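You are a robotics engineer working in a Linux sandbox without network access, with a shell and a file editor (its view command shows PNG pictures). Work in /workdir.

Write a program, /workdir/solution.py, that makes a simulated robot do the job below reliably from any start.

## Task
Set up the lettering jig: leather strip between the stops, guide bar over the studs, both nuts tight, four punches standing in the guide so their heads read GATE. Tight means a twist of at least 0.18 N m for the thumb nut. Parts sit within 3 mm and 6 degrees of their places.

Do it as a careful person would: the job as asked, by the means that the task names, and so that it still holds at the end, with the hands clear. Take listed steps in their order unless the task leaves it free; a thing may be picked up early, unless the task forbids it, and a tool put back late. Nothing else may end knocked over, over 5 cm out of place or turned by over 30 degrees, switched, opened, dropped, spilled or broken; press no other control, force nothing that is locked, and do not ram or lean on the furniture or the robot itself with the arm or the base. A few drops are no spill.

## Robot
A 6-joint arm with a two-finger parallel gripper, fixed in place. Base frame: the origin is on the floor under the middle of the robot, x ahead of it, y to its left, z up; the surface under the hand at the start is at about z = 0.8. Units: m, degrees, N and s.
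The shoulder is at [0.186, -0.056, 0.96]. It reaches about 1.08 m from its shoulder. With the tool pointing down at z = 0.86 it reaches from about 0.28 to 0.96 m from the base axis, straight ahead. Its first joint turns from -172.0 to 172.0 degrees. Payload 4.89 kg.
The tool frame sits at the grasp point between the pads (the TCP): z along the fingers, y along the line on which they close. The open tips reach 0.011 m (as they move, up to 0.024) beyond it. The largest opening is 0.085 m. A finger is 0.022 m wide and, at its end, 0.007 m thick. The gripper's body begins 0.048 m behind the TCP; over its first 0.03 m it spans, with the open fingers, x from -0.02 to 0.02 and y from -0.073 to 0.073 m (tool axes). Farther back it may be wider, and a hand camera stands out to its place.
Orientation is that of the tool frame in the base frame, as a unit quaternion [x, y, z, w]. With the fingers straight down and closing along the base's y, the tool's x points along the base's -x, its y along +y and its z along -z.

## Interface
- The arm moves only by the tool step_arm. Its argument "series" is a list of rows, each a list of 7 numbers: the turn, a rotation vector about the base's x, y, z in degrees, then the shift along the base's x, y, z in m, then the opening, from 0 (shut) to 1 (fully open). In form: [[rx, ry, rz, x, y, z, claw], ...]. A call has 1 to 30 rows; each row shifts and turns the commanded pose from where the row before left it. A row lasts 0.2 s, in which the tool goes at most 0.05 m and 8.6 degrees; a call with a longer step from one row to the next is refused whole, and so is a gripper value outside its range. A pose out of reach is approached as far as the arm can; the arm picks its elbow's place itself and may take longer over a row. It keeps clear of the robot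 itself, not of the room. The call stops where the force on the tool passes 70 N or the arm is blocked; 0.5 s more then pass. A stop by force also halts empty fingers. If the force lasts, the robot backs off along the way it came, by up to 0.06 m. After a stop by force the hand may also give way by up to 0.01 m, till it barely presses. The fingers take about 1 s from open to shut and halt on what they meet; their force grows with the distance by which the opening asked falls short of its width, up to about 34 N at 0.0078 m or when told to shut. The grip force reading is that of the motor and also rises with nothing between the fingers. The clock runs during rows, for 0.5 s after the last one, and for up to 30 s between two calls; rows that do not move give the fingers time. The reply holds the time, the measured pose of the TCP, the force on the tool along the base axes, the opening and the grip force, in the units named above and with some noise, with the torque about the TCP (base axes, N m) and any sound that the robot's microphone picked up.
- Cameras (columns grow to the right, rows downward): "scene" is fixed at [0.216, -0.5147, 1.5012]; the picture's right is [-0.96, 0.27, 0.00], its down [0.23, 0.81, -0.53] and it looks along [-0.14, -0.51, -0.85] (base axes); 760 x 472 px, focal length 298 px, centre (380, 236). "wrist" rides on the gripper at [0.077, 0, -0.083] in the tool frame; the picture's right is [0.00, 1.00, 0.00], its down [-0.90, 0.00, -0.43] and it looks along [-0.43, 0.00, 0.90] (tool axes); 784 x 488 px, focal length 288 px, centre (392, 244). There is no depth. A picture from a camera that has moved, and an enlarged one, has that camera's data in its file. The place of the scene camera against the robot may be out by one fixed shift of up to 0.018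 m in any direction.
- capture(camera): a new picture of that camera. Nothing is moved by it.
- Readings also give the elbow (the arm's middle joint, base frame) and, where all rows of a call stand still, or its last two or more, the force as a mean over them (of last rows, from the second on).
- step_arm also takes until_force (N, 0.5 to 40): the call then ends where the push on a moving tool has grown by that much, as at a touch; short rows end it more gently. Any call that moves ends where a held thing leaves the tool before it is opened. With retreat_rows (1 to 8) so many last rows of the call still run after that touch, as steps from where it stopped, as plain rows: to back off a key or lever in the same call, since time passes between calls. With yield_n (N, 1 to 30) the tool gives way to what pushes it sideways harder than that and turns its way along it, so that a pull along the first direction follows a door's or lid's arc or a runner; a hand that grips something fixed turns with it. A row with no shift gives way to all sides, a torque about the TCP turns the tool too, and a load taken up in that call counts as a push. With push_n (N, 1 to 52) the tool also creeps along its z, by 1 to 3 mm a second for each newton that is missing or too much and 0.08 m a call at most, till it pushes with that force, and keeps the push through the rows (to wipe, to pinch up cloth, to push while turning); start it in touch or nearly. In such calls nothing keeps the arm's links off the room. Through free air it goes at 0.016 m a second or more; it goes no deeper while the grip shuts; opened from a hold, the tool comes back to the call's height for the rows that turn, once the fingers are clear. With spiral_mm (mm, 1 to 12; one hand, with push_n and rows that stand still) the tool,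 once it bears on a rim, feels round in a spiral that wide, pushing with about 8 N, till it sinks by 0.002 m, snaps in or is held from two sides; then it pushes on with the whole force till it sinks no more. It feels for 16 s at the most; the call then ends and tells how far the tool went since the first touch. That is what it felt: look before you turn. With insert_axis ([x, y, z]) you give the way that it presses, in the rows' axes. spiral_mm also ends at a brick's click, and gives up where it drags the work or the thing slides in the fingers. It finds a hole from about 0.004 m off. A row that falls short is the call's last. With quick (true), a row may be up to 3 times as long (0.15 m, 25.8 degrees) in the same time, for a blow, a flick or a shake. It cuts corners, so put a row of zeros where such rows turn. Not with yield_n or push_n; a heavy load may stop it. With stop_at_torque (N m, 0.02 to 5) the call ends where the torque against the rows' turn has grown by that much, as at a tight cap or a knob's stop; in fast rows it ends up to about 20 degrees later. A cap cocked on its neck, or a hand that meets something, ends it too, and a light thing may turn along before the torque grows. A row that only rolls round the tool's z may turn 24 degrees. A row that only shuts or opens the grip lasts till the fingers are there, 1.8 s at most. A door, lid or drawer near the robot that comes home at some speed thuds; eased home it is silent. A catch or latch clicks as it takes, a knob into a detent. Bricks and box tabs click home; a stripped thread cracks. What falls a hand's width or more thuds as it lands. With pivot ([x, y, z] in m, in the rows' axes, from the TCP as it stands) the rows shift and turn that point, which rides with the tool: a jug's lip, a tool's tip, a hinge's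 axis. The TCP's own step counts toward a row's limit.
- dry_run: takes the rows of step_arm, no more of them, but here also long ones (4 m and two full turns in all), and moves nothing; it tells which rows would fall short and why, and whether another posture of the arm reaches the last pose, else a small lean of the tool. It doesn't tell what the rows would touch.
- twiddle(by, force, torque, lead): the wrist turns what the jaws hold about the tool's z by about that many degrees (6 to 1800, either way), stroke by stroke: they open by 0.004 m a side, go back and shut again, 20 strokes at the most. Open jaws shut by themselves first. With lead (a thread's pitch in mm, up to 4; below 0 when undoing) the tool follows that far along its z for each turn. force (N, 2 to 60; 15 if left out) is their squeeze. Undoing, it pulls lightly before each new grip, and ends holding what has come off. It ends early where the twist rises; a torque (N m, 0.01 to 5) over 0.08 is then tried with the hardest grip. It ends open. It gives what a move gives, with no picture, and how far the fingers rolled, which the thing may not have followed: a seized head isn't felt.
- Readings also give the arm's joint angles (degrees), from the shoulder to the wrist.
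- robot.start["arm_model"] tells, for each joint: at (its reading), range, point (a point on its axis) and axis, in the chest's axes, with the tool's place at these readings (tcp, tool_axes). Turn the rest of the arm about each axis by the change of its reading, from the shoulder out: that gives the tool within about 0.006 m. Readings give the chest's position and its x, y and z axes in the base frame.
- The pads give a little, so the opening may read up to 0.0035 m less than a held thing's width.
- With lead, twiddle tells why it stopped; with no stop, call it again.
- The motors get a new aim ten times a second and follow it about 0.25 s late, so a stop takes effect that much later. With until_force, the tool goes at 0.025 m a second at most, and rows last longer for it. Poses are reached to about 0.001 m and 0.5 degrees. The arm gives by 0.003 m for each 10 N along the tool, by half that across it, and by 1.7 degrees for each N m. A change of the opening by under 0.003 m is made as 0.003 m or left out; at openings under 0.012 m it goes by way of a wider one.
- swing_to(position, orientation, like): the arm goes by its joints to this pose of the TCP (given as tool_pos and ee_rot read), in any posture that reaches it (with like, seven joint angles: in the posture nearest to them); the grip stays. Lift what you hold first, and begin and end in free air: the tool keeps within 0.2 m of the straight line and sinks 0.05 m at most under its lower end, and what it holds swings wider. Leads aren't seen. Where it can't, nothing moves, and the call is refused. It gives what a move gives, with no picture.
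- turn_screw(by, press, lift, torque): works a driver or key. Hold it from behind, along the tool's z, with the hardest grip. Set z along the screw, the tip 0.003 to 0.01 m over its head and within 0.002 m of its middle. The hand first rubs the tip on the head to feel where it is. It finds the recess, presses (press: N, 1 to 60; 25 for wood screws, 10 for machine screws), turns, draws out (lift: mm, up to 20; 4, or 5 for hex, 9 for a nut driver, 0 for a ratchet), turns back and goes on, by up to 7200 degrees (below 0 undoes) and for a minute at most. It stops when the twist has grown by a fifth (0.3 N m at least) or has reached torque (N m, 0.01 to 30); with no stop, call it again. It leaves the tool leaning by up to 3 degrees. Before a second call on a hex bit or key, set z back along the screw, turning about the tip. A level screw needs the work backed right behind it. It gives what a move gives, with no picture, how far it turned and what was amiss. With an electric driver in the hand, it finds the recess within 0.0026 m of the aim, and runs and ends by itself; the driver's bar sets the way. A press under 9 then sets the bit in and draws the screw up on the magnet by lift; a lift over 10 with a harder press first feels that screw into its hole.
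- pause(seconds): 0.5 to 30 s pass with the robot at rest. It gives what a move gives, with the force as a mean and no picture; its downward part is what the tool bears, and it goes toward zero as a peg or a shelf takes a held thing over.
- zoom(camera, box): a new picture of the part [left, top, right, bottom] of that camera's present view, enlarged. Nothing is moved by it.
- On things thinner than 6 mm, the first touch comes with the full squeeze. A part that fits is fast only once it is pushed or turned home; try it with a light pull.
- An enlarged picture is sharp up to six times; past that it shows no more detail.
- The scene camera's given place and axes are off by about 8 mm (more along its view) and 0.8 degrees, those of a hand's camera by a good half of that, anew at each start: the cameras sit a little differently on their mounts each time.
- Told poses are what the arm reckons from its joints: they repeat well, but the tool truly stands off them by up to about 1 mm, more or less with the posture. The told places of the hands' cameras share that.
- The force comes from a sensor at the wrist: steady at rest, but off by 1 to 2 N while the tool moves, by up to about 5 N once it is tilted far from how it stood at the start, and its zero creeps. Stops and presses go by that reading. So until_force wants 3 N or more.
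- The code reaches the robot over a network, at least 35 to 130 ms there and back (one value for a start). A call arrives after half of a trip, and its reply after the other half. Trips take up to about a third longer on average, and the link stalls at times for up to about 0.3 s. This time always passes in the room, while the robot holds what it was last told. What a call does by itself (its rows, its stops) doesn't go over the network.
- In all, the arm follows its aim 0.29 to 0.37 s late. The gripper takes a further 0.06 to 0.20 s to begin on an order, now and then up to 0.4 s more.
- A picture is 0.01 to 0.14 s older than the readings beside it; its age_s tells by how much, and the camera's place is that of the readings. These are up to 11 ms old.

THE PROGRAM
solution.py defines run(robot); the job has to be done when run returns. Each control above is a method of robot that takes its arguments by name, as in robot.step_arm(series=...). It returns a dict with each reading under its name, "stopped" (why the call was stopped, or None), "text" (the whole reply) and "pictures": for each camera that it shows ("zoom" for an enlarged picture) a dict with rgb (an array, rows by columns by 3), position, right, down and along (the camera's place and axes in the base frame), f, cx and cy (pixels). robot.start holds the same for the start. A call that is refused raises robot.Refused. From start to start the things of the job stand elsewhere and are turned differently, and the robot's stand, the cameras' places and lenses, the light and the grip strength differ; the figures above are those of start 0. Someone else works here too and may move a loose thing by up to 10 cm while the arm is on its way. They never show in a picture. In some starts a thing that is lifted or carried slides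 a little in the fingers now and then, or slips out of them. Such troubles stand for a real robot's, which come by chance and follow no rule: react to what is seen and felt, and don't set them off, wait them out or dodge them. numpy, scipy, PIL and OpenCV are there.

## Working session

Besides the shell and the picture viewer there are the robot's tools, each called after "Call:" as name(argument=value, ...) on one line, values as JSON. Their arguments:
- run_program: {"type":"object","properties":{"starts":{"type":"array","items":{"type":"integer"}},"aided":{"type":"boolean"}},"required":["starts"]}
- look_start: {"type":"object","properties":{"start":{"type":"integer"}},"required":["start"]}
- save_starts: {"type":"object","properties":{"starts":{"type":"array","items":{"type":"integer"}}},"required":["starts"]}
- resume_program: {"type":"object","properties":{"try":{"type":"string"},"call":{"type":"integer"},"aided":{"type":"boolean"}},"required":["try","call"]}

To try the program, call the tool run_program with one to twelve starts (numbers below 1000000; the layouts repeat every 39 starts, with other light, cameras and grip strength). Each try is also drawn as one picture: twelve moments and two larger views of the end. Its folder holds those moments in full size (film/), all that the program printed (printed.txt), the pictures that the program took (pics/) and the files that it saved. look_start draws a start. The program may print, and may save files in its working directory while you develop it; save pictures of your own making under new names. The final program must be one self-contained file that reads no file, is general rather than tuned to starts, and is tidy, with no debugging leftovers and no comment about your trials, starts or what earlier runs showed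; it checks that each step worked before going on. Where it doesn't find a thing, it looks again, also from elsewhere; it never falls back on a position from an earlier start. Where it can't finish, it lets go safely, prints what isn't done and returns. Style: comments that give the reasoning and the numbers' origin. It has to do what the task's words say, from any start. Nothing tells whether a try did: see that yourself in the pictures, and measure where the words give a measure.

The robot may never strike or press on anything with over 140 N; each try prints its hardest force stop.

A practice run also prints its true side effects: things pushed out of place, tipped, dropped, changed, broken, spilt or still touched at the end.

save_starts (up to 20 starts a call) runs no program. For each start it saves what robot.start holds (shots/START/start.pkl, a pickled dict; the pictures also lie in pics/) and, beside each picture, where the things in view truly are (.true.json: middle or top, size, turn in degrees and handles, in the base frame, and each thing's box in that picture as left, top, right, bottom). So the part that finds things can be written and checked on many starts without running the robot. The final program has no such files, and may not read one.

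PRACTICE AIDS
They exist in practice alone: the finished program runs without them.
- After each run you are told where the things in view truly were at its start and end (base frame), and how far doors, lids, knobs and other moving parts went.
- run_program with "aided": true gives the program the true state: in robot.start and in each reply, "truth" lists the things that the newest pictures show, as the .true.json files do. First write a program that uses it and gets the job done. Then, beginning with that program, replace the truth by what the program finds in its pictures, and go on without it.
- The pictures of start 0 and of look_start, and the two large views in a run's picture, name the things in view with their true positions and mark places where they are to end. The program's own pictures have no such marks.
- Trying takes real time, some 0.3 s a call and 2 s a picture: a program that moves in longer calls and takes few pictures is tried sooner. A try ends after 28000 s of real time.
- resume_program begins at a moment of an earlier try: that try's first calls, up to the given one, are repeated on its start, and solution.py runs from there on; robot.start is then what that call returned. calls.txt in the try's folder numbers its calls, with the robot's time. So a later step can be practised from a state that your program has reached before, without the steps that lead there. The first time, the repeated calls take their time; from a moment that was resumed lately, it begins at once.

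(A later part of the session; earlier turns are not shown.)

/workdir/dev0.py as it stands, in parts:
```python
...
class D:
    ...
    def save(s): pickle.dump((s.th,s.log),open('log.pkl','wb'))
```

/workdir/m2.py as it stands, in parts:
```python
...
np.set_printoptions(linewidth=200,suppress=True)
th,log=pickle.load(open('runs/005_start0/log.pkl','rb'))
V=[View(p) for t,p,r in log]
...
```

```bash
cd /workdir; cat runs/006*/printed.txt | cut -c1-900 | sed "s/'truth.*//"
```

```text
move [ 0.4 -0.8  0.1] [0.24 0.08 0.  ] None [-83.5, 23.3, 0.0, 98.7, 121.8, 90.1, 6.4]
x steps .2
[ 0.2  -0.8   0.2   0.24  0.08  0.16]
[ 0.2  -0.8   0.2   0.24  0.08  0.16]
[ 0.2  -0.8   0.2   0.24  0.08  0.16]
[ 0.2  -0.8   0.2   0.24  0.08  0.16]
[ 1.2  -0.2   0.    0.24  0.08  0.16]
[ 1.1  -0.2   0.    0.24  0.08  0.16]
[ 1.1  -0.3   0.    0.24  0.08  0.16]
[ 1.1  -0.3   0.    0.24  0.08  0.16]
[ 2.1  -0.5   0.1   0.24  0.08  0.16]
[ 2.1  -0.5   0.1   0.24  0.08  0.16]
x steps -.2
[ 2.1  -0.5   0.1   0.24  0.08  0.16]
[ 2.1  -0.5   0.1   0.24  0.08  0.16]
[ 0.9  -0.1   0.    0.24  0.08  0.16]
[ 0.9  -0.1   0.    0.24  0.08  0.16]
[ 0.9  -0.1   0.    0.24  0.08  0.16]
[ 0.9  -0.1   0.    0.24  0.08  0.16]
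[ 0.9  -0.1   0.    0.24  0.08  0.16]
[ 0.9  -0.1   0.    0.24  0.08  0.16]
[ 0.    0.2  -0.1   0.24  0.08  0.16]
[ 0.    0.2  -0.1   0.24  0.08  0.16]
y steps 1
[ 0.    0.2  -0.1   0.24  0.08  0.16]
[ 0.2   1.2  -0.1   0.24  0.08  0.16]
[-0.1   2.5   0.1   0.24  0.08  0.16]
[0.   3.4  0.1  0.24 0.08 0.16]
[ 0.2   4.3  -0.1   0.24  0.08  0.16]
y back 5 in 10 rows
[ 0.3   0.   -0.1   0.24  0.08  0.16]
rz .1
[0.3  0.   0.   0.24 0.08 0.16]
[0.3  0.   0.   0.24 0.08 0.16]
[0.3  0.   0.   0.24 0.08 0.16]
[ 0.3   0.    0.   -0.32  0.16  0.65]
[ 0.3   0.1   0.   -0.32  0.16  0.65]
[ 0.3   0.1   0.   -0.32  0.16  0.65]
rx .1
[ 0.3   0.   -0.1   0.24  0.08  0.65]
[0.3  0.   0.   0.24 0.08 0.65]
[0.3  0.   0.   0.24 0.08 0.65]
[0.3  0.   0.   0.24 0.08 0.65]
[0.3  0.   0.   0.24 0.08 0.65]
[0.3  0.   0.   0.65 0.   0.65]
z down 2mm
[ 0.2   0.   -2.    0.65  0.    0.65]
[ 0.1  -0.1  -4.1   0.65  0.    0.65]
[ 0.2   0.   -6.1   0.65  0.    0.65]
[ 0.1   0.   -8.2   0.65  0.    0.65]
[  0.1   -0.1  -10.3    0.65   0.     0.65]
[  0.    -0.3  -12.     0.65   0.     0.65]
[  0.    -0.2  -14.     0.65   0.     0.65]
[  0.1   -0.4  -16.3    0.65   0.     0.65]
up and down 20, no feedback
[0.   0.2  4.   0.65 0.   0.65]
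[  0.3   -0.7  -15.8    0.65   0.     0.65]
[0.   0.   4.1  0.65 0.   0.65]
[  0.    -0.3  -16.1    0.65   0.     0.65]
[-0.1   0.    4.1   0.65  0.    0.65]
[  0.    -0.6  -15.8    0.65   0.     0.65]
[-0.1  -0.3   4.2   0.65  0.    0.65]
[  0.1   -0.5  -15.9    0.65   0.     0.65]
feedback
[ 0.   -0.1   0.5  -0.16  0.16 -0.08]
[ 0.1   0.2   0.1  -0.16  0.16 -0.08]
[-0.1   0.2  -1.1   0.08 -0.41 -0.16]
[0.1  0.3  0.2  0.24 0.08 0.4 ]
[-0.2  -0.6   0.   -0.16  0.16 -0.08]
[ 0.    0.2   0.   -0.16  0.16 -0.08]
move [0.1 0.5 0.4] [ 0.08 -0.4  -0.08] None [-83.8, 28.4, 0.0, 102.5, 130.8, 89.6, 6.3]
1 0.085 [0.2601, -0.5803, 0.823] [-0.3, 0.1, 0.8] [-0.2, -0.5, 0.5] stopped in row 9: the force on the tool changed by as much as was asked; the commanded pose now lies on the row's line, as far along as the tool got 68.4
    [0.2602, -0.5802, 0.8231] [-0.5, 0.0, 0.7]
    [0.2602, -0.5802, 0.8231] [-0.6, -0.2, 0.7]
    [0.26, -0.5798, 0.8279] [-0.3, 0.0, 0.2]
move [-0.1  0.   0. ] [-0.24  0.08  0.32] None [-83.5, 28.4, 0.0, 102.7, 131.3, 90.1, 6.2]
move [-0.2 -0.1  0. ] [ 0.24 -0.08 -0.16] None [-83.6, 28.5, 0.0, 102.3, 130.6, 89.9, 6.6]
0.55 0.0472 [0.2601, -0.5803, 0.8221] [-0.3, 0.2, -0.4] [0.0, 0.0, 0.5] stopped in row 9: the force on the tool changed by as much as was asked; the commanded pose now lies on the row's line, as far along as the tool got 77.7
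    [0.2601, -0.5803, 0.8221] [-0.1, 0.1, 0.1]
    [0.2601, -0.5803, 0.8221] [-0.1, 0.3, 0.5]
    [0.2601, -0.5802, 0.8269] [-0.1, -0.2, 0.2]
move [0.2 0.2 0.1] [-0.24  0.08  0.32] None [-83.5, 28.4, 0.0, 102.6, 131.2, 90.1, 6.2]
move [0.2 0.2 0. ] [ 0.24 -0.08 -0.16] None [-83.6, 28.5, 0.0, 102.3, 130.5, 89.9, 6.6]
0.45 0.0382 [0.26, -0.5804, 0.8231] [-0.1, 0.3, 0.5] [-0.2, -0.6, 0.7] stopped in row 8: the force on the tool changed by as much as was asked; the commanded pose now lies on the row's line, as far along as the tool got 86.7
    [0.2599, -0.5804, 0.8231] [-0.2, -0.3, 0.7]
    [0.26, -0.5804, 0.8231] [0.0, -0.2, 0.3]
    [0.26, -0.5801, 0.8281] [0.0, -0.4, -0.2]
move [ 0.1  0.1 -0.2] [-0.24  0.08 -0.16] None [-83.5, 28.4, 0.0, 102.6, 131.3, 90.1, 6.7]
move [ 0.   0.  -0.2] [ 0.32 -0.16  0.32] None [-83.6, 28.5, 0.0, 102.3, 130.5, 89.9, 6.1]
0.35 0.0304 [0.2601, -0.5803, 0.824] [-0.1, -0.1, -0.1] [0.2, 0.1, 0.5] stopped in row 8: the force on the tool changed by as much as was asked; the commanded pose now lies on the row's line, as far along as the tool got 95.8
    [0.2601, -0.5803, 0.824] [-0.1, 0.2, 0.7]
    [0.2601, -0.5803, 0.824] [0.0, -0.1, 0.9]
    [0.26, -0.58, 0.8291] [-0.3, 0.1, 0.4]
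move [ 0.1 -0.2 -0.3] [-0.24  0.08 -0.16] None [-83.5, 28.4, 0.0, 102.6, 131.3, 90.1, 6.7]
move [ 0.1 -0.2 -0.3] [-0.24  0.08 -0.16] None [-83.5, 28.4, 0.0, 102.6, 131.2, 90.1, 6.7]
0.25 0.0211 [0.2594, -0.5804, 0.8246] [0.2, -0.2, -0.6] [0.1, 0.1, 0.7] stopped in row 8: the force on the tool changed by as much as was asked; the commanded pose now lies on the row's line, as far along as the tool got 104.8
    [0.2595, -0.5804, 0.8246] [0.1, -0.2, 0.6]
    [0.2594, -0.5804, 0.8246] [0.0, 0.1, 0.5]
    [0.2593, -0.5801, 0.8299] [0.1, 0.4, -0.2]
move [ 0.2  0.4 -0.9] [ 0.32 -0.16 -0.16] None [-83.6, 28.6, 0.0, 102.3, 130.6, 89.9, 6.6]
move [ 0.1 -0.5  0.2] [ 0.24 -0.08  0.32] None [-83.6, 28.5, 0.0, 102.1, 130.4, 89.9, 6.1]
0.165 0.0144 [0.2601, -0.5809, 0.825] [0.2, -0.4, 0.1] [0.0, -0.1, 0.7] stopped in row 8: the force on the tool changed by as much as was asked; the commanded pose now lies on the row's line, as far along as the tool got 113.8
    [0.2601, -0.5809, 0.825] [-0.5, 0.5, 0.6]
    [0.2601, -0.5809, 0.825] [-0.5, -0.1, 0.5]
    [0.26, -0.5806, 0.8299] [-0.5, -0.2, 0.0]
move [0.2 0.2 0.1] [-0.32  0.16 -0.16] None [-83.5, 28.4, 0.0, 102.7, 131.3, 90.1, 6.7]
{'stopped': None, 'text': 'would fall short: row 1 (row 1: joint 3 at its end (1 is at the shoulder); short by 0.387 m and 0.0 degrees; no clear posture reaches the last pose from here)', 'would fall short': 'row 1 (row 1: joint 3 at its end (1 is at the shoulder); short by 0.387 m and 0.0 degrees; no clear posture reaches the last pose from here)', 
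{'stopped': None, 'text': 'would fall short: row 1, 2 (row 1: joint 6 at its end (1 is at the shoulder); short by 0.002 m and 18.0 degrees; another posture of the arm reaches the last pose)', 'would fall short': 'row 1, 2 (row 1: joint 6 at its end (1 is at the shoulder); short by 0.002 m and 18.0 degrees; another posture of the arm reaches the last pose)', 
{'stopped': None, 'text': 'every row is in reach', 'every row is in reach': '', 
```

```bash
mkdir -p /workdir/src; cd /workdir; cat > src/a_base.py <<'E'
"""Sets up the lettering jig: strip, guide bar, two thumb nuts, punches reading GATE.

Lengths are in metres, angles in degrees, poses are 4 x 4 matrices.
"""
import itertools
from collections import namedtuple

import cv2
import numpy as np
from scipy.spatial.transform import Rotation

MM = 1e-3
DESK = 0.8                      # height of the desk, from the task's description


# ---------------------------------------------------------------- geometry

def pose(position=(0, 0, 0), rotation=None):
    T = np.eye(4)
    T[:3, 3] = position
    if rotation is not None:
        T[:3, :3] = rotation
    return T


def turn(rx=0.0, ry=0.0, rz=0.0):
    return pose(rotation=Rotation.from_rotvec([rx, ry, rz], degrees=True).as_matrix())


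def shift(x=0.0, y=0.0, z=0.0):
    return pose((x, y, z))


def flat(position, yaw):
    return pose(position) @ turn(rz=yaw)


def downward(position, yaw):
    """Tool pose with the fingers straight down and the camera's side towards yaw."""
    return flat(position, yaw) @ turn(rx=180)


def nudge(v):
    """Pose from a rotation vector (degrees) and a shift (mm)."""
    return pose(np.asarray(v[3:]) * MM) @ turn(*v[:3])


def inv(T):
    return np.linalg.inv(T)


def carry(T, points):
    return np.asarray(points) @ T[:3, :3].T + T[:3, 3]


def unit(v):
    return v / np.linalg.norm(v, axis=-1, keepdims=True)


def wrap(angle, period=360.0):
    return (angle + period / 2) % period - period / 2


def bearing(v):
    return float(np.degrees(np.arctan2(v[1], v[0])))


def heading(yaw):
    return np.array([np.cos(np.radians(yaw)), np.sin(np.radians(yaw)), 0.0])


def yaw_of(T):
    return bearing(T[:3, 0])


def tilt_of(T):
    return float(np.degrees(np.arccos(np.clip(T[2, 2], -1, 1))))


def turn_between(A, B):
    """Rotation vector, about the base axes, that takes pose A to pose B."""
    return Rotation.from_matrix(B[:3, :3] @ A[:3, :3].T).as_rotvec(degrees=True)


def apart(A, B):
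    """Distance between two poses, seen from above."""
    return float(np.linalg.norm(A[:2, 3] - B[:2, 3]))


Box = namedtuple("Box", "pose lo hi")


def box(lo, hi, at=np.eye(4)):
    """Box from two opposite corners in mm."""
    return Box(at, np.minimum(lo, hi) * MM, np.maximum(lo, hi) * MM)


def placed(T, boxes):
    return [Box(T @ b.pose, b.lo, b.hi) for b in boxes]


def hidden(eye, points, boxes):
    """Which points lie behind (or inside) any of the boxes, seen from the eye."""
    out = np.zeros(len(points), bool)
    for b in boxes:
        to_box = inv(b.pose)
        start = carry(to_box, eye)
        ray = carry(to_box, points) - start
        ray[np.abs(ray) < 1e-9] = 1e-9
        # Shrunk a little, so that a box does not hide its own edges.
        t0, t1 = (b.lo + 0.3 * MM - start) / ray, (b.hi - 0.3 * MM - start) / ray
        enter, leave = np.minimum(t0, t1).max(1), np.maximum(t0, t1).min(1)
        out |= (enter < leave) & (enter < 1) & (leave > 0)
    return out


# ---------------------------------------------------------------- pictures

class View:
    """A picture with its camera. `mount` corrects the camera's told place."""

    def __init__(self, picture, mount=np.eye(4), blockers=()):
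        axes = np.column_stack([picture["right"], picture["down"], picture["along"]])
        self.told = pose(picture["position"], Rotation.from_matrix(axes).as_matrix())
        self.camera = self.told @ mount
        self.f = float(picture["f"])
        # cx and cy count from the picture's corner, array indices from a pixel's middle.
        self.centre = np.array([picture["cx"], picture["cy"]]) - 0.5
        self.rgb = np.asarray(picture["rgb"], np.float32)
        self.smooth = cv2.GaussianBlur(self.rgb, (0, 0), 0.8)
        self.size = np.array(self.rgb.shape[1::-1])
        self.blockers = list(blockers)

    @property
    def eye(self):
        return self.camera[:3, 3]

    def project(self, points):
        q = (np.asarray(points) - self.eye) @ self.camera[:3, :3]
        return q[..., :2] / np.maximum(q[..., 2:], 1e-6) * self.f + self.centre

    def onto(self, pixels, z):
        """Where the rays through these pixels meet the level z."""
        q = (np.asarray(pixels, float) - self.centre) / self.f
        ray = np.concatenate([q, np.ones_like(q[..., :1])], -1) @ self.camera[:3, :3].T
        return self.eye + ray * (z - self.eye[2]) / np.minimum(ray[..., 2:], -1e-6)

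    def inside(self, pixels, margin=2):
        return ((pixels >= margin) & (pixels < self.size - margin)).all(-1)

    def sees(self, points):
        return self.inside(self.project(points)) & ~hidden(self.eye, points, self.blockers)

    def sample(self, pixels):
        grid = np.clip(pixels, -9, 9999).astype(np.float32).reshape(len(pixels), -1, 2)
        colours = cv2.remap(self.smooth, grid, None, cv2.INTER_LINEAR,
                            borderMode=cv2.BORDER_REPLICATE)
        return colours.reshape(*pixels.shape[:-1], 3)

    def colours(self, points):
        """Colours at those of the points that are in sight."""
        points = points[self.sees(points)]
        return self.sample(self.project(points)) if len(points) else np.zeros((0, 3))

    def pixel_size(self, point):
        return float(np.linalg.norm(point - self.eye)) / self.f


def blueness(rgb):
    """Over 0.25 on the guide bar's paint, around 0 on grey and negative on wood."""
    return (rgb[..., 2] - np.maximum(rgb[..., 0], rgb[..., 1])) / (rgb[..., 2] + 20)
E
cat > t1.py <<'E'
exec(open('src/a_base.py').read())
import pickle, json
def blobs(v):
    m=(blueness(v.smooth)>0.2).astype(np.uint8)
    m=cv2.morphologyEx(m,cv2.MORPH_CLOSE,np.ones((3,3),np.uint8))
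    n,lab,st,_=cv2.connectedComponentsWithStats(m)
    out=[]
    for k in range(1,n):
        if st[k,4]<25: continue
        px=np.argwhere(lab==k)[:,::-1]
        P=v.onto(px,DESK+.012)[:,:2]
        c,(a,b),ang=cv2.minAreaRect(P.astype(np.float32))
        if not .25<np.hypot(*c)<1.15: continue
        out.append((np.round(c,3),round(max(a,b)*1e3),round(min(a,b)*1e3),np.median(v.smooth[lab==k],0).round(),round(float(np.median(blueness(v.smooth)[lab==k])),2)))
    return out
for s in range(39):
    d=pickle.load(open(f'shots/{s}/start.pkl','rb'))
    tr=[t for c in ['scene','wrist'] for t in json.load(open(f'shots/{s}/pics/000_{c}.true.json'))['things'] if t['name']=='guide bar'][0]
    line=f'{s}'
    for c in ['scene','wrist']:
        for b in blobs(View(d['pictures'][c])):
            e=np.linalg.norm(b[0]-tr['centre'][:2])
            if b[1]>90 or e<.1: line+=f' | {c[0]} {"BAR" if e<.1 else "x"} e{e*1e3:.0f} {b[1]}x{b[2]} {b[4]}'
    print(line)
E
python3 t1.py
```

```text
0 | s x e965 120x60 0.24 | s x e412 97x8 0.26 | s BAR e28 184x32 0.35 | w BAR e15 212x30 0.37
1 | s BAR e14 180x34 0.34 | s x e925 91x30 0.22 | w BAR e5 195x38 0.36
2 | s BAR e12 189x52 0.32 | w BAR e4 183x38 0.31
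3 | s BAR e9 182x33 0.37 | s x e430 98x7 0.3 | w BAR e23 147x46 0.33
4 | s BAR e8 188x37 0.32 | s x e405 132x10 0.29 | w BAR e2 185x33 0.34 | w x e461 228x14 0.28
5 | s BAR e16 184x35 0.32 | w BAR e6 195x41 0.35
6 | s BAR e27 199x36 0.33 | w BAR e13 186x42 0.32
7 | s BAR e10 182x34 0.34 | w BAR e5 183x41 0.32
8 | s BAR e9 179x34 0.34 | w BAR e7 193x32 0.34 | w x e427 146x11 0.27
9 | s BAR e5 183x38 0.32 | w BAR e4 183x44 0.35
10 | s x e1483 230x37 0.26 | s x e1040 135x21 0.21 | s x e468 176x10 0.28 | s BAR e6 187x34 0.34 | w BAR e11 189x31 0.37 | w x e964 233x84 0.23
11 | s BAR e13 181x36 0.34 | w BAR e33 131x44 0.31
12 | s x e687 235x6 0.22 | s x e979 103x26 0.21 | s BAR e16 175x41 0.29 | w BAR e3 181x34 0.35
13 | s BAR e13 180x44 0.35 | w BAR e5 181x29 0.35 | w x e529 240x12 0.29
14 | s x e432 149x9 0.27 | s BAR e14 188x30 0.36 | w BAR e3 181x40 0.38
15 | s BAR e28 184x36 0.37 | w BAR e6 182x37 0.34
16 | s x e494 294x7 0.22 | s BAR e32 178x37 0.28 | w BAR e73 54x40 0.31 | w BAR e71 51x29 0.3
17 | s BAR e10 177x35 0.33 | w BAR e9 146x50 0.28
18 | s x e1418 241x38 0.26 | s x e994 221x184 0.23 | s BAR e21 188x38 0.34 | w BAR e80 53x31 0.32
19 | s BAR e12 186x35 0.33 | w BAR e19 146x38 0.31
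20 | s x e990 215x61 0.22 | s x e1041 153x24 0.21 | s BAR e12 183x31 0.32 | w BAR e7 195x30 0.31 | w x e472 100x7 0.25
21 | s BAR e69 183x57 0.3 | w BAR e4 181x31 0.34 | w x e495 209x10 0.27
22 | s BAR e16 194x32 0.35 | w BAR e19 178x43 0.35
23 | s BAR e21 171x42 0.28 | w BAR e51 87x38 0.34 | w x e456 275x14 0.28
24 | s x e1314 225x165 0.45 | s BAR e17 184x36 0.32 | w BAR e4 192x52 0.37
25 | s BAR e22 192x35 0.36 | w BAR e5 191x35 0.36
26 | s BAR e11 175x54 0.33 | w BAR e9 187x35 0.36
27 | s BAR e12 186x38 0.3 | w BAR e22 140x30 0.36
28 | s BAR e31 193x30 0.34 | w BAR e4 183x33 0.37
29 | s x e1308 96x32 0.25 | s BAR e24 179x28 0.3 | w BAR e4 190x36 0.34
30 | s BAR e49 185x35 0.32 | s x e960 192x67 0.23 | w BAR e13 186x37 0.35
31 | s BAR e9 184x34 0.37 | w BAR e11 177x45 0.34
32 | s BAR e13 182x34 0.31 | w BAR e9 195x32 0.36 | w x e494 136x10 0.31
33 | s x e1291 368x156 0.44 | s BAR e16 191x33 0.32 | s x e410 93x9 0.3 | w BAR e4 183x46 0.31
34 | s x e1069 142x96 0.22 | s x e1513 139x39 0.26 | s x e1036 220x92 0.23 | s BAR e4 182x34 0.34 | w BAR e12 176x42 0.34 | w x e1022 178x93 0.21 | w x e470 146x7 0.25
35 | s BAR e9 180x32 0.32 | w BAR e6 192x30 0.34
36 | s BAR e34 182x64 0.3 | w BAR e7 182x41 0.33
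37 | s BAR e6 183x31 0.31 | w BAR e4 178x37 0.32
38 | s BAR e5 182x35 0.34 | w BAR e2 180x42 0.33
```

```bash
cd /workdir; cat > src/b_parts.py <<'E'


# ---------------------------------------------------------------- the parts
# Sizes in mm, measured in enlarged pictures from several sides. A part's frame sits
# in the middle of its underside, x along its length (a punch: along the letter's line).

PLATE = (95, 32, 15)            # half length, half width, top; it stands on 3 mm feet
STOP_TOP = 18.2                 # the brass stops leave a pocket of 108 x 34
STUD_X, STUD_TOP = 74, 53
STRIP = (52.5, 15.5, 4)
BAR = (90, 15, 18)
SOCKETS, SOCKET = (-39, -13, 13, 39), 7.5   # middles and half width of the square holes
NUT_R, NUT_HUB, NUT_TOP = 14, 4, 16         # a knurled wheel on a narrower hub
PUNCH = (7, 7, 60)
RACK_FLOOR = 5                  # the punches stand this high in their rack
BAR_SEAT = PLATE[2] + STRIP[2]  # the bar clamps the strip


def line(a, b, step=3.0):
    """Points and directions (rows of six) along an edge, short of its corners."""
    a, b = np.array(a, float), np.array(b, float)
    n = max(int(np.linalg.norm(b - a) / step), 1)
    along = 0.04 + 0.92 * (np.arange(n)[:, None] + 0.5) / n
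    return np.hstack([a + (b - a) * along, np.tile(unit(b - a), (n, 1))])


def arc(centre, radius, n, first=0.0, span=360.0):
    a = np.radians(first + span * (np.arange(n) + 0.5) / n)
    out = np.column_stack([np.cos(a), np.sin(a), 0 * a])
    return np.hstack([np.array(centre) + radius * out, np.cross([0, 0, 1], out)])


def rectangle(x0, x1, y0, y1, z, step=3.0):
    corners = [(x0, y0, z), (x1, y0, z), (x1, y1, z), (x0, y1, z)]
    return np.vstack([line(corners[k], corners[(k + 1) % 4], step) for k in range(4)])


def facing(outline, eye):
    """Where the wall under a counter-clockwise outline is turned to the eye."""
    return (np.cross(outline[:, 3:], [0, 0, 1]) * (eye - outline[:, :3])).sum(1) > 0


def lowered(outline, z):
    outline = outline.copy()
    outline[:, 2] = z
    return outline


def block_edges(half_x, half_y, top, eye, step, inner=True, foot=0.0, rounding=0.0):
    """A block's outline as the eye sees it and, with `inner`, the edges within that."""
    lo, hi = np.array([-half_x, -half_y, foot], float), np.array([half_x, half_y, top], float)
    found = []
    for axis in range(3):
        across = [k for k in range(3) if k != axis]
        for signs in itertools.product((-1, 1), repeat=2):
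            out = np.zeros(3)
            out[across] = signs
            a = np.where(out > 0, hi, lo)
            faces = sum((eye[k] - a[k]) * out[k] > 0 for k in across)
            if faces == 1 or (faces == 2 and inner):
                edge = line(a, np.where(np.arange(3) == axis, hi, a), step)
                if faces == 1:      # a rounded edge shows a little inside the sharp one
                    side = unit(np.cross(edge[:, :3] - eye, edge[:, 3:]))
                    edge[:, :3] += rounding * (side * np.sign(side @ out)[:, None] - out)
                found.append(edge)
    return np.vstack(found)


def flanks(x, radius, z0, z1, eye, step=2.0):
    """The two sides of an upright cylinder at (x, 0), as the eye sees them."""
    centre = np.array([x, 0.0, 0.0])
    out = unit((eye - centre) * [1, 1, 0])
    back = min(radius / np.linalg.norm((eye - centre)[:2]), 1.0)
    side = np.cross([0, 0, 1], out) * np.sqrt(1 - back ** 2)
    feet = [centre + radius * (back * out + s * side) for s in (1, -1)]
    return np.vstack([line(p + [0, 0, z0], p + [0, 0, z1], step) for p in feet])


def stop_outlines():
    """Top edges of the two U-shaped stops: an end bar and two short side bars each."""
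    parts = []
    for s in (1, -1):
        parts.append(rectangle(*sorted((54 * s, 59 * s)), -20.5, 20.5, STOP_TOP, 2.0))
        for t in (1, -1):
            side = rectangle(*sorted((38 * s, 54 * s)), *sorted((17 * t, 20.5 * t)), STOP_TOP, 2.0)
            parts.append(side[np.abs(side[:, 0]) < 53.9])
    edges = np.vstack(parts)
    joint = (np.abs(np.abs(edges[:, 0]) - 54) < 0.1) & (np.abs(edges[:, 1]) > 16.5)
    return edges[~joint]


def strip_outline(corner=6.0):
    x, y, z = STRIP[0] - corner, STRIP[1] - corner, STRIP[2]
    parts = [line((-x, -STRIP[1], z), (x, -STRIP[1], z), 2.0),
             line((STRIP[0], -y, z), (STRIP[0], y, z), 1.0),
             line((x, STRIP[1], z), (-x, STRIP[1], z), 2.0),
             line((-STRIP[0], y, z), (-STRIP[0], -y, z), 1.0)]
    for k, (sx, sy) in enumerate(((1, 1), (-1, 1), (-1, -1), (1, -1))):
        parts.append(arc((sx * x, sy * y, z), corner, 5, 90 * k, 90))
    return np.vstack(parts)


STOPS = stop_outlines()
STRIP_TOP = strip_outline()
BAR_HOLES = np.vstack(
    [rectangle(x - SOCKET, x + SOCKET, -SOCKET, SOCKET, BAR[2], 2.0) for x in SOCKETS]
    + [arc((x, 0, BAR[2]), 3.8, 20) for x in (-STUD_X, STUD_X)])
NUT_BORE = arc((0, 0, NUT_TOP), 3.3, 32)
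NUT_RIM = arc((0, 0, NUT_TOP - 0.4), NUT_R - 0.2, 64)
PUNCH_HEAD = rectangle(-PUNCH[0], PUNCH[0], -PUNCH[1], PUNCH[1], PUNCH[2], 1.0)


def jig_edges(eye):
    # Brass mirrors the dark plate, so only the stops' far edges are sure to show.
    return np.vstack(
        [block_edges(*PLATE, eye, 3.0, inner=False, foot=3, rounding=1.0),
         STOPS[~facing(STOPS, eye)]]
        + [flanks(x, 3.0, PLATE[2] + 3, STUD_TOP - 2, eye) for x in (-STUD_X, STUD_X)])


def strip_edges(eye):
    return np.vstack([STRIP_TOP, lowered(STRIP_TOP[facing(STRIP_TOP, eye)], 0)])


def bar_edges(eye):
    return np.vstack([block_edges(*BAR, eye, 3.0), BAR_HOLES])


def nut_edges(eye):
    near = facing(NUT_RIM, eye)
    return np.vstack([NUT_BORE, NUT_RIM[~near], lowered(NUT_RIM[near], NUT_HUB),
                      flanks(0, NUT_R, NUT_HUB, NUT_TOP, eye)])


def head_edges(eye):
    return PUNCH_HEAD


def punch_edges(eye):
    return block_edges(*PUNCH, eye, 1.2, rounding=0.3)


# ---------------------------------------------------------------- fitting edges

Fit = namedtuple("Fit", "pose support seen")
ON_DESK = (0, 0, 5, 10, 10, 0)      # freedom of a pose: degrees about, mm along x, y, z
LOOSE = (3, 3, 5, 10, 10, 5)


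def trace(view, T, model, reach):
    """Looks for the model's edges within `reach` mm of where pose T puts them.

    Gives the model's points that are in sight, the edge found for each (a pixel and a
    normal) and whether there was one.
    """
    edges = model(carry(inv(T), view.eye) / MM)
    local = edges[:, :3] * MM
    world = carry(T, local)
    keep = view.sees(world)
    local, world, direction = local[keep], world[keep], edges[keep, 3:] @ T[:3, :3].T
    if not len(local):
        return local, np.zeros((0, 2)), np.zeros((0, 2)), np.zeros(0, bool)
    pixel = view.project(world)
    along = unit(view.project(world + 0.1 * MM * direction) - pixel + 1e-12)
    normal = along[:, ::-1] * [-1, 1]
    span = max(reach * MM / view.pixel_size(world.mean(0)), 1.5)
    offsets = np.arange(-np.ceil(span) - 1, np.ceil(span) + 1.1, 0.5)
    across = pixel[:, None] + normal[:, None] * offsets[None, :, None]
    profile = np.mean([view.sample(across + k * along[:, None]) for k in (-2, 0, 2)], 0)
    step = profile[:, 2:] - profile[:, :-2]
    # A change of hue counts more than one of brightness: shadows and grain have little.
    slope = np.linalg.norm(step + 1.5 * (step - step.mean(2, keepdims=True)), axis=2)
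    before, here, after = slope[:, :-2], slope[:, 1:-1], slope[:, 2:]
    offsets = offsets[2:-2]
    merit = np.sqrt(here) * np.exp(-0.5 * (offsets / span) ** 2)
    merit *= (here >= before) & (here > after) & (here > 4.0)
    best = np.arange(len(local)), merit.argmax(1)
    bend = np.minimum(before[best] - 2 * here[best] + after[best], -1e-6)
    offset = offsets[best[1]] + np.clip(0.25 * (before[best] - after[best]) / bend, -0.3, 0.3)
    return local, pixel + normal * offset[:, None], normal, merit[best] > 0


def solve(residuals, start, freedom, scale):
    """Robust least squares; `freedom` is how far each value may stray from zero."""
    x, freedom = np.array(start, float), np.array(freedom, float)
    free = np.flatnonzero(freedom)
    for _ in range(4):
        r = residuals(x) / scale
        slopes = np.column_stack(
            [(residuals(x + 0.01 * (np.arange(len(x)) == k)) / scale - r) / 0.01 for k in free])
        # Neighbouring points of an edge err alike: ten count as one against `freedom`.
        weighted = slopes.T * (0.1 / (1 + r ** 2))
        prior = 1 / freedom[free] ** 2
        x[free] -= np.linalg.solve(weighted @ slopes + np.diag(prior),
                                   weighted @ r + prior * x[free])
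    return x


def misfit(view, T, traced):
    """Distances (mm) between the model's points at pose T and the edges found for them."""
    local, pixel, normal, found = traced
    if not found.any():
        return np.zeros(0)
    world = carry(T, local[found])
    depth = np.linalg.norm(world - view.eye, axis=1)
    return ((view.project(world) - pixel[found]) * normal[found]).sum(1) * depth / view.f / MM


def refine(views, model, guess, freedom=ON_DESK, reaches=(3, 2, 1.2, 0.7, 0.5)):
    """Moves the guessed pose until the model's edges lie on those in the views.

    `support` is the share of the points in sight that end on an edge.
    """
    x = np.zeros(6)
    for reach in reaches:
        traces = [trace(v, guess @ nudge(x), model, reach) for v in views]
        if sum(t[3].sum() for t in traces) < 8:
            return Fit(guess, 0.0, 0)
        x = solve(lambda x: np.hstack([misfit(v, guess @ nudge(x), t)
                                       for v, t in zip(views, traces)]),
                  x, freedom, reach / 3)
    T = guess @ nudge(x)
    seen = on_edge = 0
    for view in views:
        near = max(0.3, 0.8 * view.pixel_size(T[:3, 3]) / MM)
        traced = trace(view, T, model, 2.5 * near)
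        seen += len(traced[0])
        on_edge += (np.abs(misfit(view, T, traced)) < near).sum()
    return Fit(T, on_edge / max(seen, 1), seen)


def edge_field(view, centre, z, half, cell):
    """The picture laid flat on the level z, as edge strength times doubled direction."""
    steps = np.arange(-int(half / cell), int(half / cell) + 1) * cell
    x, y = np.meshgrid(centre[0] + steps, centre[1] + steps)
    pixels = view.project(np.dstack([x, y, np.full_like(x, z)]))
    shrink = cell / view.pixel_size(np.array([centre[0], centre[1], z]))
    source = cv2.GaussianBlur(view.rgb, (0, 0), max(0.5 * shrink, 0.5))
    plan = cv2.remap(source, np.clip(pixels, -9, 9999).astype(np.float32), None,
                     cv2.INTER_LINEAR, borderMode=cv2.BORDER_REPLICATE)
    plan = plan + 1.5 * (plan - plan.mean(2, keepdims=True))
    gx, gy = (cv2.Sobel(plan, cv2.CV_32F, *d, scale=1 / 8) for d in ((1, 0), (0, 1)))
    xx, yy, xy = (gx * gx).sum(2), (gy * gy).sum(2), (gx * gy).sum(2)
    # Steps of more than about 8 grey levels a cell all count alike.
    field = np.dstack([xx - yy, 2 * xy]) / (xx + yy + 8.0 ** 2)[..., None]
    return (field * view.inside(pixels)[..., None]).astype(np.float32), steps


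def candidates(view, outline, base, centre, radius, yaws, cell, count=1):
    """The best places within `radius` of `centre` for a level outline, as (score, pose).

    `base` is the height of the part's underside. Turns are tried one by one, shifts all
    at once by correlation with the picture's edge directions.
    """
    extent = np.linalg.norm(outline[:, :2], axis=1).max() * MM
    rim = int(extent / cell) + 2
    field, steps = edge_field(view, centre, base + outline[:, 2].mean() * MM,
                              radius + (rim + 1) * cell, cell)
    steps = steps[rim:-rim]
    best = np.full((len(steps), len(steps)), -1.0, np.float32)
    best_yaw = np.zeros_like(best)
    for yaw in yaws:
        cells = np.rint(carry(turn(rz=yaw), outline[:, :3]) * MM / cell).astype(int) + rim
        doubled = 2 * (np.arctan2(outline[:, 4], outline[:, 3]) + np.radians(yaw + 90))
        pattern = np.zeros((2 * rim + 1, 2 * rim + 1, 2), np.float32)
        np.add.at(pattern, (cells[:, 1], cells[:, 0]),
                  np.column_stack([np.cos(doubled), np.sin(doubled)]) / len(outline))
        score = cv2.matchTemplate(field, pattern, cv2.TM_CCORR)
        best_yaw[score > best] = yaw
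        best = np.maximum(best, score)
    found = []
    for _ in range(count):
        row, column = np.unravel_index(best.argmax(), best.shape)
        at = (centre[0] + steps[column], centre[1] + steps[row], base)
        found.append((float(best[row, column]), flat(at, best_yaw[row, column])))
        cv2.circle(best, (int(column), int(row)), int(min(extent, 0.02) / cell), -1.0, -1)
    return found


def fit_mount(views, model, guess):
    """The camera's error on its mount, from views of one standing part from all sides."""
    x = np.zeros(12)

    def apply(x):
        for view in views:
            view.camera = view.told @ nudge(x[:6])
        return guess @ nudge(x[6:])

    def residuals(x):
        T = apply(x)
        return np.hstack([misfit(v, T, t) for v, t in zip(views, traces)])

    # Each view is first fitted by itself, since together they disagree by millimetres.
    traces = []
    for view in views:
        traces.append(trace(view, view.alone, model, 0.7))
    freedom = (1.5, 1.5, 1.5, 8, 8, 8) + ON_DESK
    for scale in (5, 1, 0.3):
        x = solve(residuals, x, freedom, scale)
    for reach in (1.0, 0.7):
        T = apply(x)
        traces = [trace(v, T, model, reach) for v in views]
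        x = solve(residuals, x, freedom, reach / 3)
    return nudge(x[:6]), apply(x), float(np.median(np.abs(residuals(x))))
E
cat > src/d_hand.py <<'E'


# ---------------------------------------------------------------- the hand

MAX_OPENING = 0.085


class Trouble(Exception):
    """A step did not work; the message says what was seen or felt."""


def tip_reach(opening):
    """How far the fingertips stand beyond the TCP: they swing on 57 mm links."""
    return np.sqrt(0.0571 ** 2 - (opening / 2 - 0.0049) ** 2) - 0.0325


def finger_boxes(opening):
    """The fingers and their links in the tool frame, a little generously."""
    w, tip = opening / 2 / MM, tip_reach(opening) / MM
    boxes = []
    for s in (1, -1):
        boxes += [box((-12, s * (w - 0.6), tip + 1), (12, s * (w + 8.5), tip - 39)),
                  box((-15, s * (w + 4), tip - 16), (15, s * (w + 15), tip - 45)),
                  box((-20, s * (w + 1), tip - 35), (20, s * (w + 30), tip - 70))]
    return boxes


class Hand:
    """The arm, its gripper and its camera."""

    def __init__(self, robot):
        self.robot = robot
        self.note(robot.start)
        self.aim = self.pose                # the commanded pose
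        self.grip = 1.0                     # the commanded opening, 0 to 1
        self.mount = np.eye(4)              # the camera's error on its mount
        self.wide = View(robot.start["pictures"]["wrist"])
        self.camera = inv(self.pose) @ self.wide.told

    def note(self, reply):
        self.pose = pose(reply["tool_pos"], Rotation.from_quat(reply["ee_rot"]).as_matrix())
        self.opening = reply["grip_width"]
        self.force = np.array(reply["force"])
        self.joints = reply["joint angles"]
        self.stopped = reply["stopped"]
        self.text = reply["text"]

    def step(self, rows, **options):
        self.note(self.robot.step_arm(series=[[*map(float, r), self.grip] for r in rows],
                                      **options))
        if self.stopped or options.keys() - {"until_force"}:
            self.aim = self.pose

    def wrist_angle(self, T):
        """The last joint's angle at a downward pose; its range ends at 175 either way."""
        reach = T[:2, 3] - [0.06, 0.0]      # from the first joint's axis
        first = bearing(reach) - np.degrees(np.arcsin(min(0.164 / np.linalg.norm(reach), 1)))
        return wrap(first + 180 - yaw_of(T)), first

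    def rows_to(self, start, goal, stride):
        """Rows along the straight way, turning the way that the wrist's range allows."""
        (wrist0, first0), (wrist1, first1) = self.wrist_angle(start), self.wrist_angle(goal)
        spin = (first1 - first0) - (wrist1 - wrist0)
        lean = turn_between(start, turn(rz=-spin) @ goal)
        way = goal[:3, 3] - start[:3, 3]
        n = int(np.ceil(max(np.linalg.norm(way) / stride,
                            np.hypot(spin, np.linalg.norm(lean)) / 8.0, 0.5)))
        turns = [turn(rz=spin * k / n) @ turn(*(lean * k / n)) for k in range(n + 1)]
        return [[*turn_between(a, b), *(way / n)] for a, b in zip(turns, turns[1:])]

    def move(self, *goals, stride=0.035, rest=1, **options):
        """Goes through the poses; gives whether it got there without a stop."""
        rows, start = [], self.aim
        for goal in goals:
            rows += self.rows_to(start, goal, stride)
            start = goal
        rows += [np.zeros(6)] * rest
        for k in range(0, len(rows), 30):
            self.step(rows[k:k + 30], **options)
            if self.stopped:
                return False
        self.aim = start
        return True

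    def set_opening(self, opening):
        self.grip = float(np.clip(opening / MAX_OPENING, 0, 1))
        self.step([np.zeros(6)])

    def look(self, points=None, blockers=()):
        """A wrist picture, enlarged as far as it still shows these points."""
        if points is None:
            picture = self.robot.capture(camera="wrist")["pictures"]["wrist"]
        else:
            self.wide.camera = self.pose @ self.camera @ self.mount
            size = self.wide.size
            pixels = np.clip(self.wide.project(points), 0, size)
            # Enlarging more than six times shows no more detail.
            share = np.clip((np.ptp(pixels, axis=0) / size).max(), 1 / 6, 0.99)
            corner = np.clip((pixels.min(0) + pixels.max(0) - share * size) / 2,
                             0, (1 - share) * size)
            frame = [float(v) for v in (*corner, *(corner + share * size))]
            picture = self.robot.zoom(camera="wrist", box=frame)["pictures"]["zoom"]
        return View(picture, self.mount,
                    placed(self.pose, finger_boxes(self.opening)) + list(blockers))
E
cat > src/z_dev.py <<'E'

# ================= DEV =================
import pickle as _pk
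np.set_printoptions(suppress=True, linewidth=220, precision=2)
_LOG=[]; _TAG=['']
_look=Hand.look
def _look2(self,*a,**k):
    v=_look(self,*a,**k)
    pic=dict(position=v.told[:3,3],right=v.told[:3,0],down=v.told[:3,1],along=v.told[:3,2],f=v.f,cx=v.centre[0]+.5,cy=v.centre[1]+.5,rgb=cv2.imencode('.png',v.rgb.astype(np.uint8))[1])
    _LOG.append(dict(tag=_TAG[0],pic=pic,pose=self.pose,opening=self.opening,mount=self.mount,blockers=[tuple(b) for b in v.blockers],truth=getattr(self,'truth',None)))
    v.idx=len(_LOG)-1
    return v
Hand.look=_look2
_note=Hand.note
def _note2(self,r):
    _note(self,r); self.reply=r
    if 'truth' in r: self.truth=r['truth']
Hand.note=_note2
def _save(extra=None): _pk.dump((_LOG,extra),open('log.pkl','wb'))
def ps(T): return f"[{T[0,3]*1e3:.1f} {T[1,3]*1e3:.1f} {T[2,3]*1e3:.1f} yaw {yaw_of(T):.2f} tilt {tilt_of(T):.2f}]"
def pv(T): return str(np.r_[Rotation.from_matrix(T[:3,:3]).as_rotvec(degrees=True),T[:3,3]*1e3].round(2))
E
cat > lib.py <<'E'
import glob,os,pickle
from PIL import Image, ImageDraw
for f in sorted(glob.glob('/workdir/src/[a-y]_*.py')): exec(compile(open(f).read(),f,'exec'))
np.set_printoptions(suppress=True, linewidth=220, precision=2)
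def ps(T): return f"[{T[0,3]*1e3:.1f} {T[1,3]*1e3:.1f} {T[2,3]*1e3:.1f} yaw {yaw_of(T):.2f} tilt {tilt_of(T):.2f}]"
def pv(T): return str(np.r_[Rotation.from_matrix(T[:3,:3]).as_rotvec(degrees=True),T[:3,3]*1e3].round(2))
def load(run):
    d=sorted(glob.glob(f'/workdir/runs/{run}*'))[0]
    return pickle.load(open(d+'/log.pkl','rb'))
def mk(e,mount=None):
    p=dict(e['pic']); p['rgb']=cv2.imdecode(p['rgb'],1)
    return View(p,e['mount'] if mount is None else mount,[Box(*b) for b in e['blockers']])
def draw(v,items=(),s=1,text='',boxes=()):
    im=cv2.resize(v.rgb.clip(0,255).astype(np.uint8),None,fx=s,fy=s,interpolation=cv2.INTER_CUBIC)
    cols=[(255,0,0),(0,255,0),(255,0,255),(0,255,255)]
    for k,(model,T) in enumerate(items):
        e=model(carry(inv(T),v.eye)/MM) if callable(model) else model; W=carry(T,e[:,:3]*MM); W=W[v.sees(W)]
        for a in v.project(W): cv2.circle(im,(int(round((a[0]+.5)*s-.5)),int(round((a[1]+.5)*s-.5))),1,cols[k%4],-1)
    for b in boxes:
        c=np.array(list(itertools.product(*zip(b.lo,b.hi)))); h=cv2.convexHull((v.project(carry(b.pose,c))*s).clip(-5000,5000).astype(np.int32)); cv2.polylines(im,[h],True,(0,255,255),1)
    cv2.putText(im,text,(4,14),0,.45,(255,255,0),1)
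    return im
def sheet(ims,cols=2,out='/workdir/v/a.png',s=1):
    ims=[cv2.resize(i,None,fx=s,fy=s,interpolation=cv2.INTER_AREA) for i in ims]
    h=max(i.shape[0] for i in ims);w=max(i.shape[1] for i in ims)
    M=np.zeros((h*((len(ims)+cols-1)//cols),w*cols,3),np.uint8)
    for k,i in enumerate(ims): M[k//cols*h:k//cols*h+i.shape[0],k%cols*w:k%cols*w+i.shape[1]]=i
    Image.fromarray(M).save(out)
E
cat > t2.py <<'E'
from lib import *
import time
th,log=pickle.load(open('runs/005_start0/log.pkl','rb'))
# camera in tool, first-joint model
cs=[]
for t,p,r in log:
    T=pose(r['tool_pos'],Rotation.from_quat(r['ee_rot']).as_matrix()); cs.append(inv(T)@View(p).told)
print(np.mean([c[:3,3] for c in cs],0)*1e3, np.mean([Rotation.from_matrix(c[:3,:3]).as_rotvec(degrees=True) for c in cs],0), np.mean([c[:3,2] for c in cs],0))
for s in range(0,39,6):
    d=pickle.load(open(f'shots/{s}/start.pkl','rb'))
    class Rb: start=d
    h=Hand(Rb); print(pv(h.camera),np.round(h.wrist_angle(h.pose),1),d['joint angles'][6],d['joint angles'][0])
V=[View(p) for t,p,r in log]
JT=np.vstack([rectangle(-95,95,-32,32,15),STOPS])
t0=time.time()
for v in V[1:10]:
    sc,T=candidates(v,JT,DESK,np.array([.377,-.684]),.02,np.arange(-8,8,1.5),.001)[0]
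    f=refine([v],jig_edges,T,LOOSE); v.alone=f.pose; print(round(sc,2),ps(f.pose),round(f.support,2),f.seen)
print(time.time()-t0)
for idx in [range(1,10),[1,5,7,9],[1,4,5,7,8,9],[1,5,8],[2,3,6,8]]:
    for v in V: v.camera=v.told
    m,T,e=fit_mount([V[i] for i in idx],jig_edges,flat((.377,-.684,DESK),-2)); print(idx,pv(m),ps(T),e)
m,T,e=fit_mount(V[1:10],jig_edges,flat((.377,-.684,DESK),-2))
print(time.time()-t0)
for v in V[1:10]:
    f=refine([v],jig_edges,T); f2=refine([v],jig_edges,T,LOOSE); print(ps(f.pose),round(f.support,2),ps(f2.pose),round(f2.support,2))
for v in V[10:15]:
    v.camera=v.told@m
    f=refine([v],bar_edges,flat((.401,-.559,DESK),-161)); f2=refine([v],bar_edges,f.pose,LOOSE); print(ps(f.pose),round(f.support,2),ps(f2.pose),round(f2.support,2))
ims=[]
for i in (19,21,22,23):
    t,p,r=log[i]; v=View(p,m); T=pose(r['tool_pos'],Rotation.from_quat(r['ee_rot']).as_matrix())
    ims.append(draw(v,boxes=placed(T,finger_boxes(r['grip_width'])))[230:])
sheet(ims)
E
python3 t2.py
```

```text
[ 76.56  -0.4  -82.36] [-19.99 -20.01  88.34] [-0.43  0.    0.9 ]
[-19.93 -20.02  88.32  76.56  -0.2  -82.35] [-116.3 -116.3] -114.1 -114.1
[-19.88 -20.04  88.49  76.64  -0.1  -82.15] [-37.9 -37.9] -33.8 -33.8
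[-19.92 -19.98  88.38  76.6    0.05 -82.4 ] [-63.4 -63.3] -60.1 -60.0
[-20.09 -19.82  88.43  76.64  -0.06 -82.55] [-98.2 -98.2] -94.1 -94.0
[-19.89 -20.01  88.35  76.6   -0.33 -82.7 ] [-116.6 -116.6] -113.4 -113.4
[-19.96 -19.91  88.44  76.8   -0.21 -82.4 ] [-88.1 -88.3] -85.0 -85.3
[-19.99 -20.    88.38  75.84  -0.3  -81.65] [-37.3 -37.3] -34.2 -34.2
0.8 [376.4 -684.6 805.6 yaw -1.20 tilt 0.37] 0.8 316
0.87 [376.1 -686.4 804.7 yaw -1.09 tilt 0.61] 0.66 308
0.74 [379.0 -690.8 797.7 yaw -0.58 tilt 3.98] 0.61 316
0.71 [378.7 -685.9 801.0 yaw -0.66 tilt 1.98] 0.73 290
0.75 [377.6 -683.6 804.6 yaw -1.18 tilt 0.53] 0.9 274
0.82 [375.6 -682.8 805.6 yaw -1.31 tilt 0.34] 0.91 305
0.75 [373.2 -685.9 799.6 yaw -1.93 tilt 2.79] 0.6 289
0.74 [374.1 -683.5 802.8 yaw -1.18 tilt 1.46] 0.86 277
0.76 [375.7 -683.5 805.0 yaw -1.16 tilt 0.51] 0.91 293
1.0110092163085938
range(1, 10) [ 0.43  0.04  0.44 -0.22 -0.93  4.49] [376.4 -683.7 800.0 yaw -1.53 tilt 0.00] 0.16470798638981665
[1, 5, 7, 9] [ 0.43 -0.13  0.64  0.5  -0.89  4.5 ] [376.4 -683.8 800.0 yaw -1.81 tilt 0.00] 0.13598315837366104
[1, 4, 5, 7, 8, 9] [ 0.41 -0.03  0.32  0.17 -1.07  4.49] [376.4 -683.8 800.0 yaw -1.44 tilt 0.00] 0.1593953068243607
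[1, 5, 8] [ 0.47  0.02  0.29 -0.08 -0.9   4.28] [376.4 -683.6 800.0 yaw -1.42 tilt 0.00] 0.1254734528272424
[2, 3, 6, 8] [ 0.44  0.07  0.48 -0.39 -1.01  4.45] [376.4 -683.5 800.0 yaw -1.56 tilt 0.00] 0.1408564047101813
2.0511138439178467
[376.5 -683.8 800.0 yaw -1.60 tilt 0.00] 0.8 [376.5 -683.7 800.3 yaw -1.58 tilt 0.14] 0.8
[376.2 -683.6 800.0 yaw -1.60 tilt 0.00] 0.58 [376.1 -683.7 799.9 yaw -1.54 tilt 0.24] 0.65
[376.4 -683.5 800.0 yaw -1.44 tilt 0.00] 0.91 [376.5 -683.5 800.1 yaw -1.64 tilt 0.30] 0.88
[376.3 -683.9 800.0 yaw -1.53 tilt 0.00] 0.71 [378.0 -685.4 795.7 yaw -1.06 tilt 1.53] 0.73
[376.4 -683.7 800.0 yaw -1.54 tilt 0.00] 0.86 [376.7 -683.7 799.4 yaw -1.57 tilt 0.27] 0.9
[376.5 -683.7 800.0 yaw -1.48 tilt 0.00] 0.89 [376.4 -683.4 800.4 yaw -1.59 tilt 0.33] 0.91
[376.3 -683.7 800.0 yaw -1.53 tilt 0.00] 0.79 [374.3 -685.2 795.0 yaw -2.22 tilt 1.98] 0.6
[376.1 -683.5 800.0 yaw -1.54 tilt 0.00] 0.68 [375.0 -683.5 797.5 yaw -1.56 tilt 0.98] 0.88
[376.4 -684.1 800.0 yaw -1.68 tilt 0.00] 0.9 [376.3 -684.1 799.8 yaw -1.56 tilt 0.56] 0.92
[400.5 -558.9 800.0 yaw -161.04 tilt 0.00] 0.99 [400.5 -558.8 799.9 yaw -160.98 tilt 0.19] 0.99
[400.7 -559.1 800.0 yaw -161.00 tilt 0.00] 0.95 [400.8 -559.0 800.2 yaw -161.00 tilt 0.15] 0.94
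[400.5 -558.8 800.0 yaw -160.86 tilt 0.00] 0.8 [400.7 -559.3 799.7 yaw -160.94 tilt 0.27] 0.86
[400.5 -558.8 800.0 yaw -161.07 tilt 0.00] 0.8 [400.6 -559.1 800.3 yaw -161.02 tilt 1.52] 0.92
[400.6 -559.2 800.0 yaw -161.00 tilt 0.00] 1.0 [400.5 -559.3 800.1 yaw -161.01 tilt 0.32] 1.0
```

View /workdir/v/a.png

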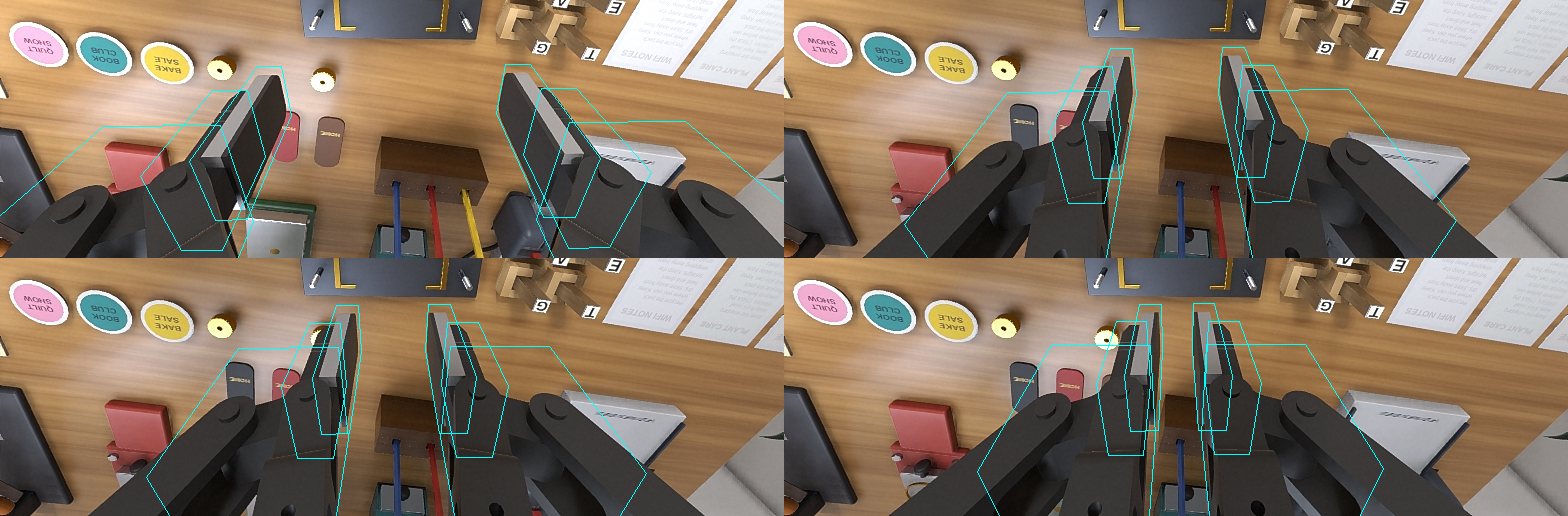

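```bash
cd /workdir; sed -i 's/0.164 \/ np.linalg.norm(reach)/0.138 \/ np.linalg.norm(reach)/' src/d_hand.py
cat > exp1.py <<'E'
def viewpoint(target, yaw, distance, side=0.0):
    T = downward(target, yaw)
    return T @ shift(-0.0766 + 0.43 * distance, side, 0.0824 - 0.903 * distance)
BOXC=lambda T,h,z0,z1: carry(T,np.array(list(itertools.product((-h[0],h[0]),(-h[1],h[1]),(z0,z1))))*MM)
def run(robot):
    h=Hand(robot)
    th=robot.start['truth']
    get=lambda n:[t for t in th if t['name']==n]
    P=lambda t: flat((*t['centre'][:2],t['foot_top_z'][0]),t['yaw'])
    bar=P(get('guide bar')[0])
    def yaw_for(p,wrist): return h.wrist_angle(pose(p))[1]+180-wrist
    def go(T):
        ok=h.move(T,rest=2); e=np.linalg.norm(h.pose[:3,3]-T[:3,3])
        if not ok or e>.002: print('short',_TAG[0],h.stopped,e)
    p=bar[:3,3]+[0,0,.33]
    _TAG[0]='over'
    go(downward(p,yaw_for(p,0))); h.look()
    for wrist,dist,side in [(0,.30,.09),(-120,.22,0),(-40,.22,-.06),(120,.22,0)]:
        _TAG[0]='cal'
        go(viewpoint(bar[:3,3]+[0,0,.009],yaw_for(bar[:3,3],wrist),dist,side)); h.look(BOXC(bar,(105,30),0,18))
    for n,hh,z,dist in [('leather strip',(70,35),4,.2),('thumb nut',(30,30),16,.18),('lettering jig',(110,47),53,.22)]:
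        for t in get(n):
            _TAG[0]=n; T=P(t)
            yaw=t['yaw'] if n!='thumb nut' else yaw_for(T[:3,3],0)
            if abs(h.wrist_angle(downward(T[:3,3],yaw))[0])>90: yaw+=180
            go(viewpoint(T[:3,3],yaw,dist)); h.look(BOXC(T,hh,0,z))
    pc=np.mean([t['centre'] for t in get('letter punch')],0); pc[2]=.865
    _TAG[0]='rack'; go(viewpoint(pc,yaw_for(pc,0),.17)); h.look(BOXC(pose(pc),(50,50),0,0))
    _TAG[0]='over2'
    p=P(get('lettering jig')[0])[:3,3]+[0,0,.3]
    go(downward(p,yaw_for(p,0))); h.look()
    _save(th)
E
cat src/a_*.py src/b_*.py src/d_*.py src/z_dev.py exp1.py > solution.py
```

```text
(no output)
```

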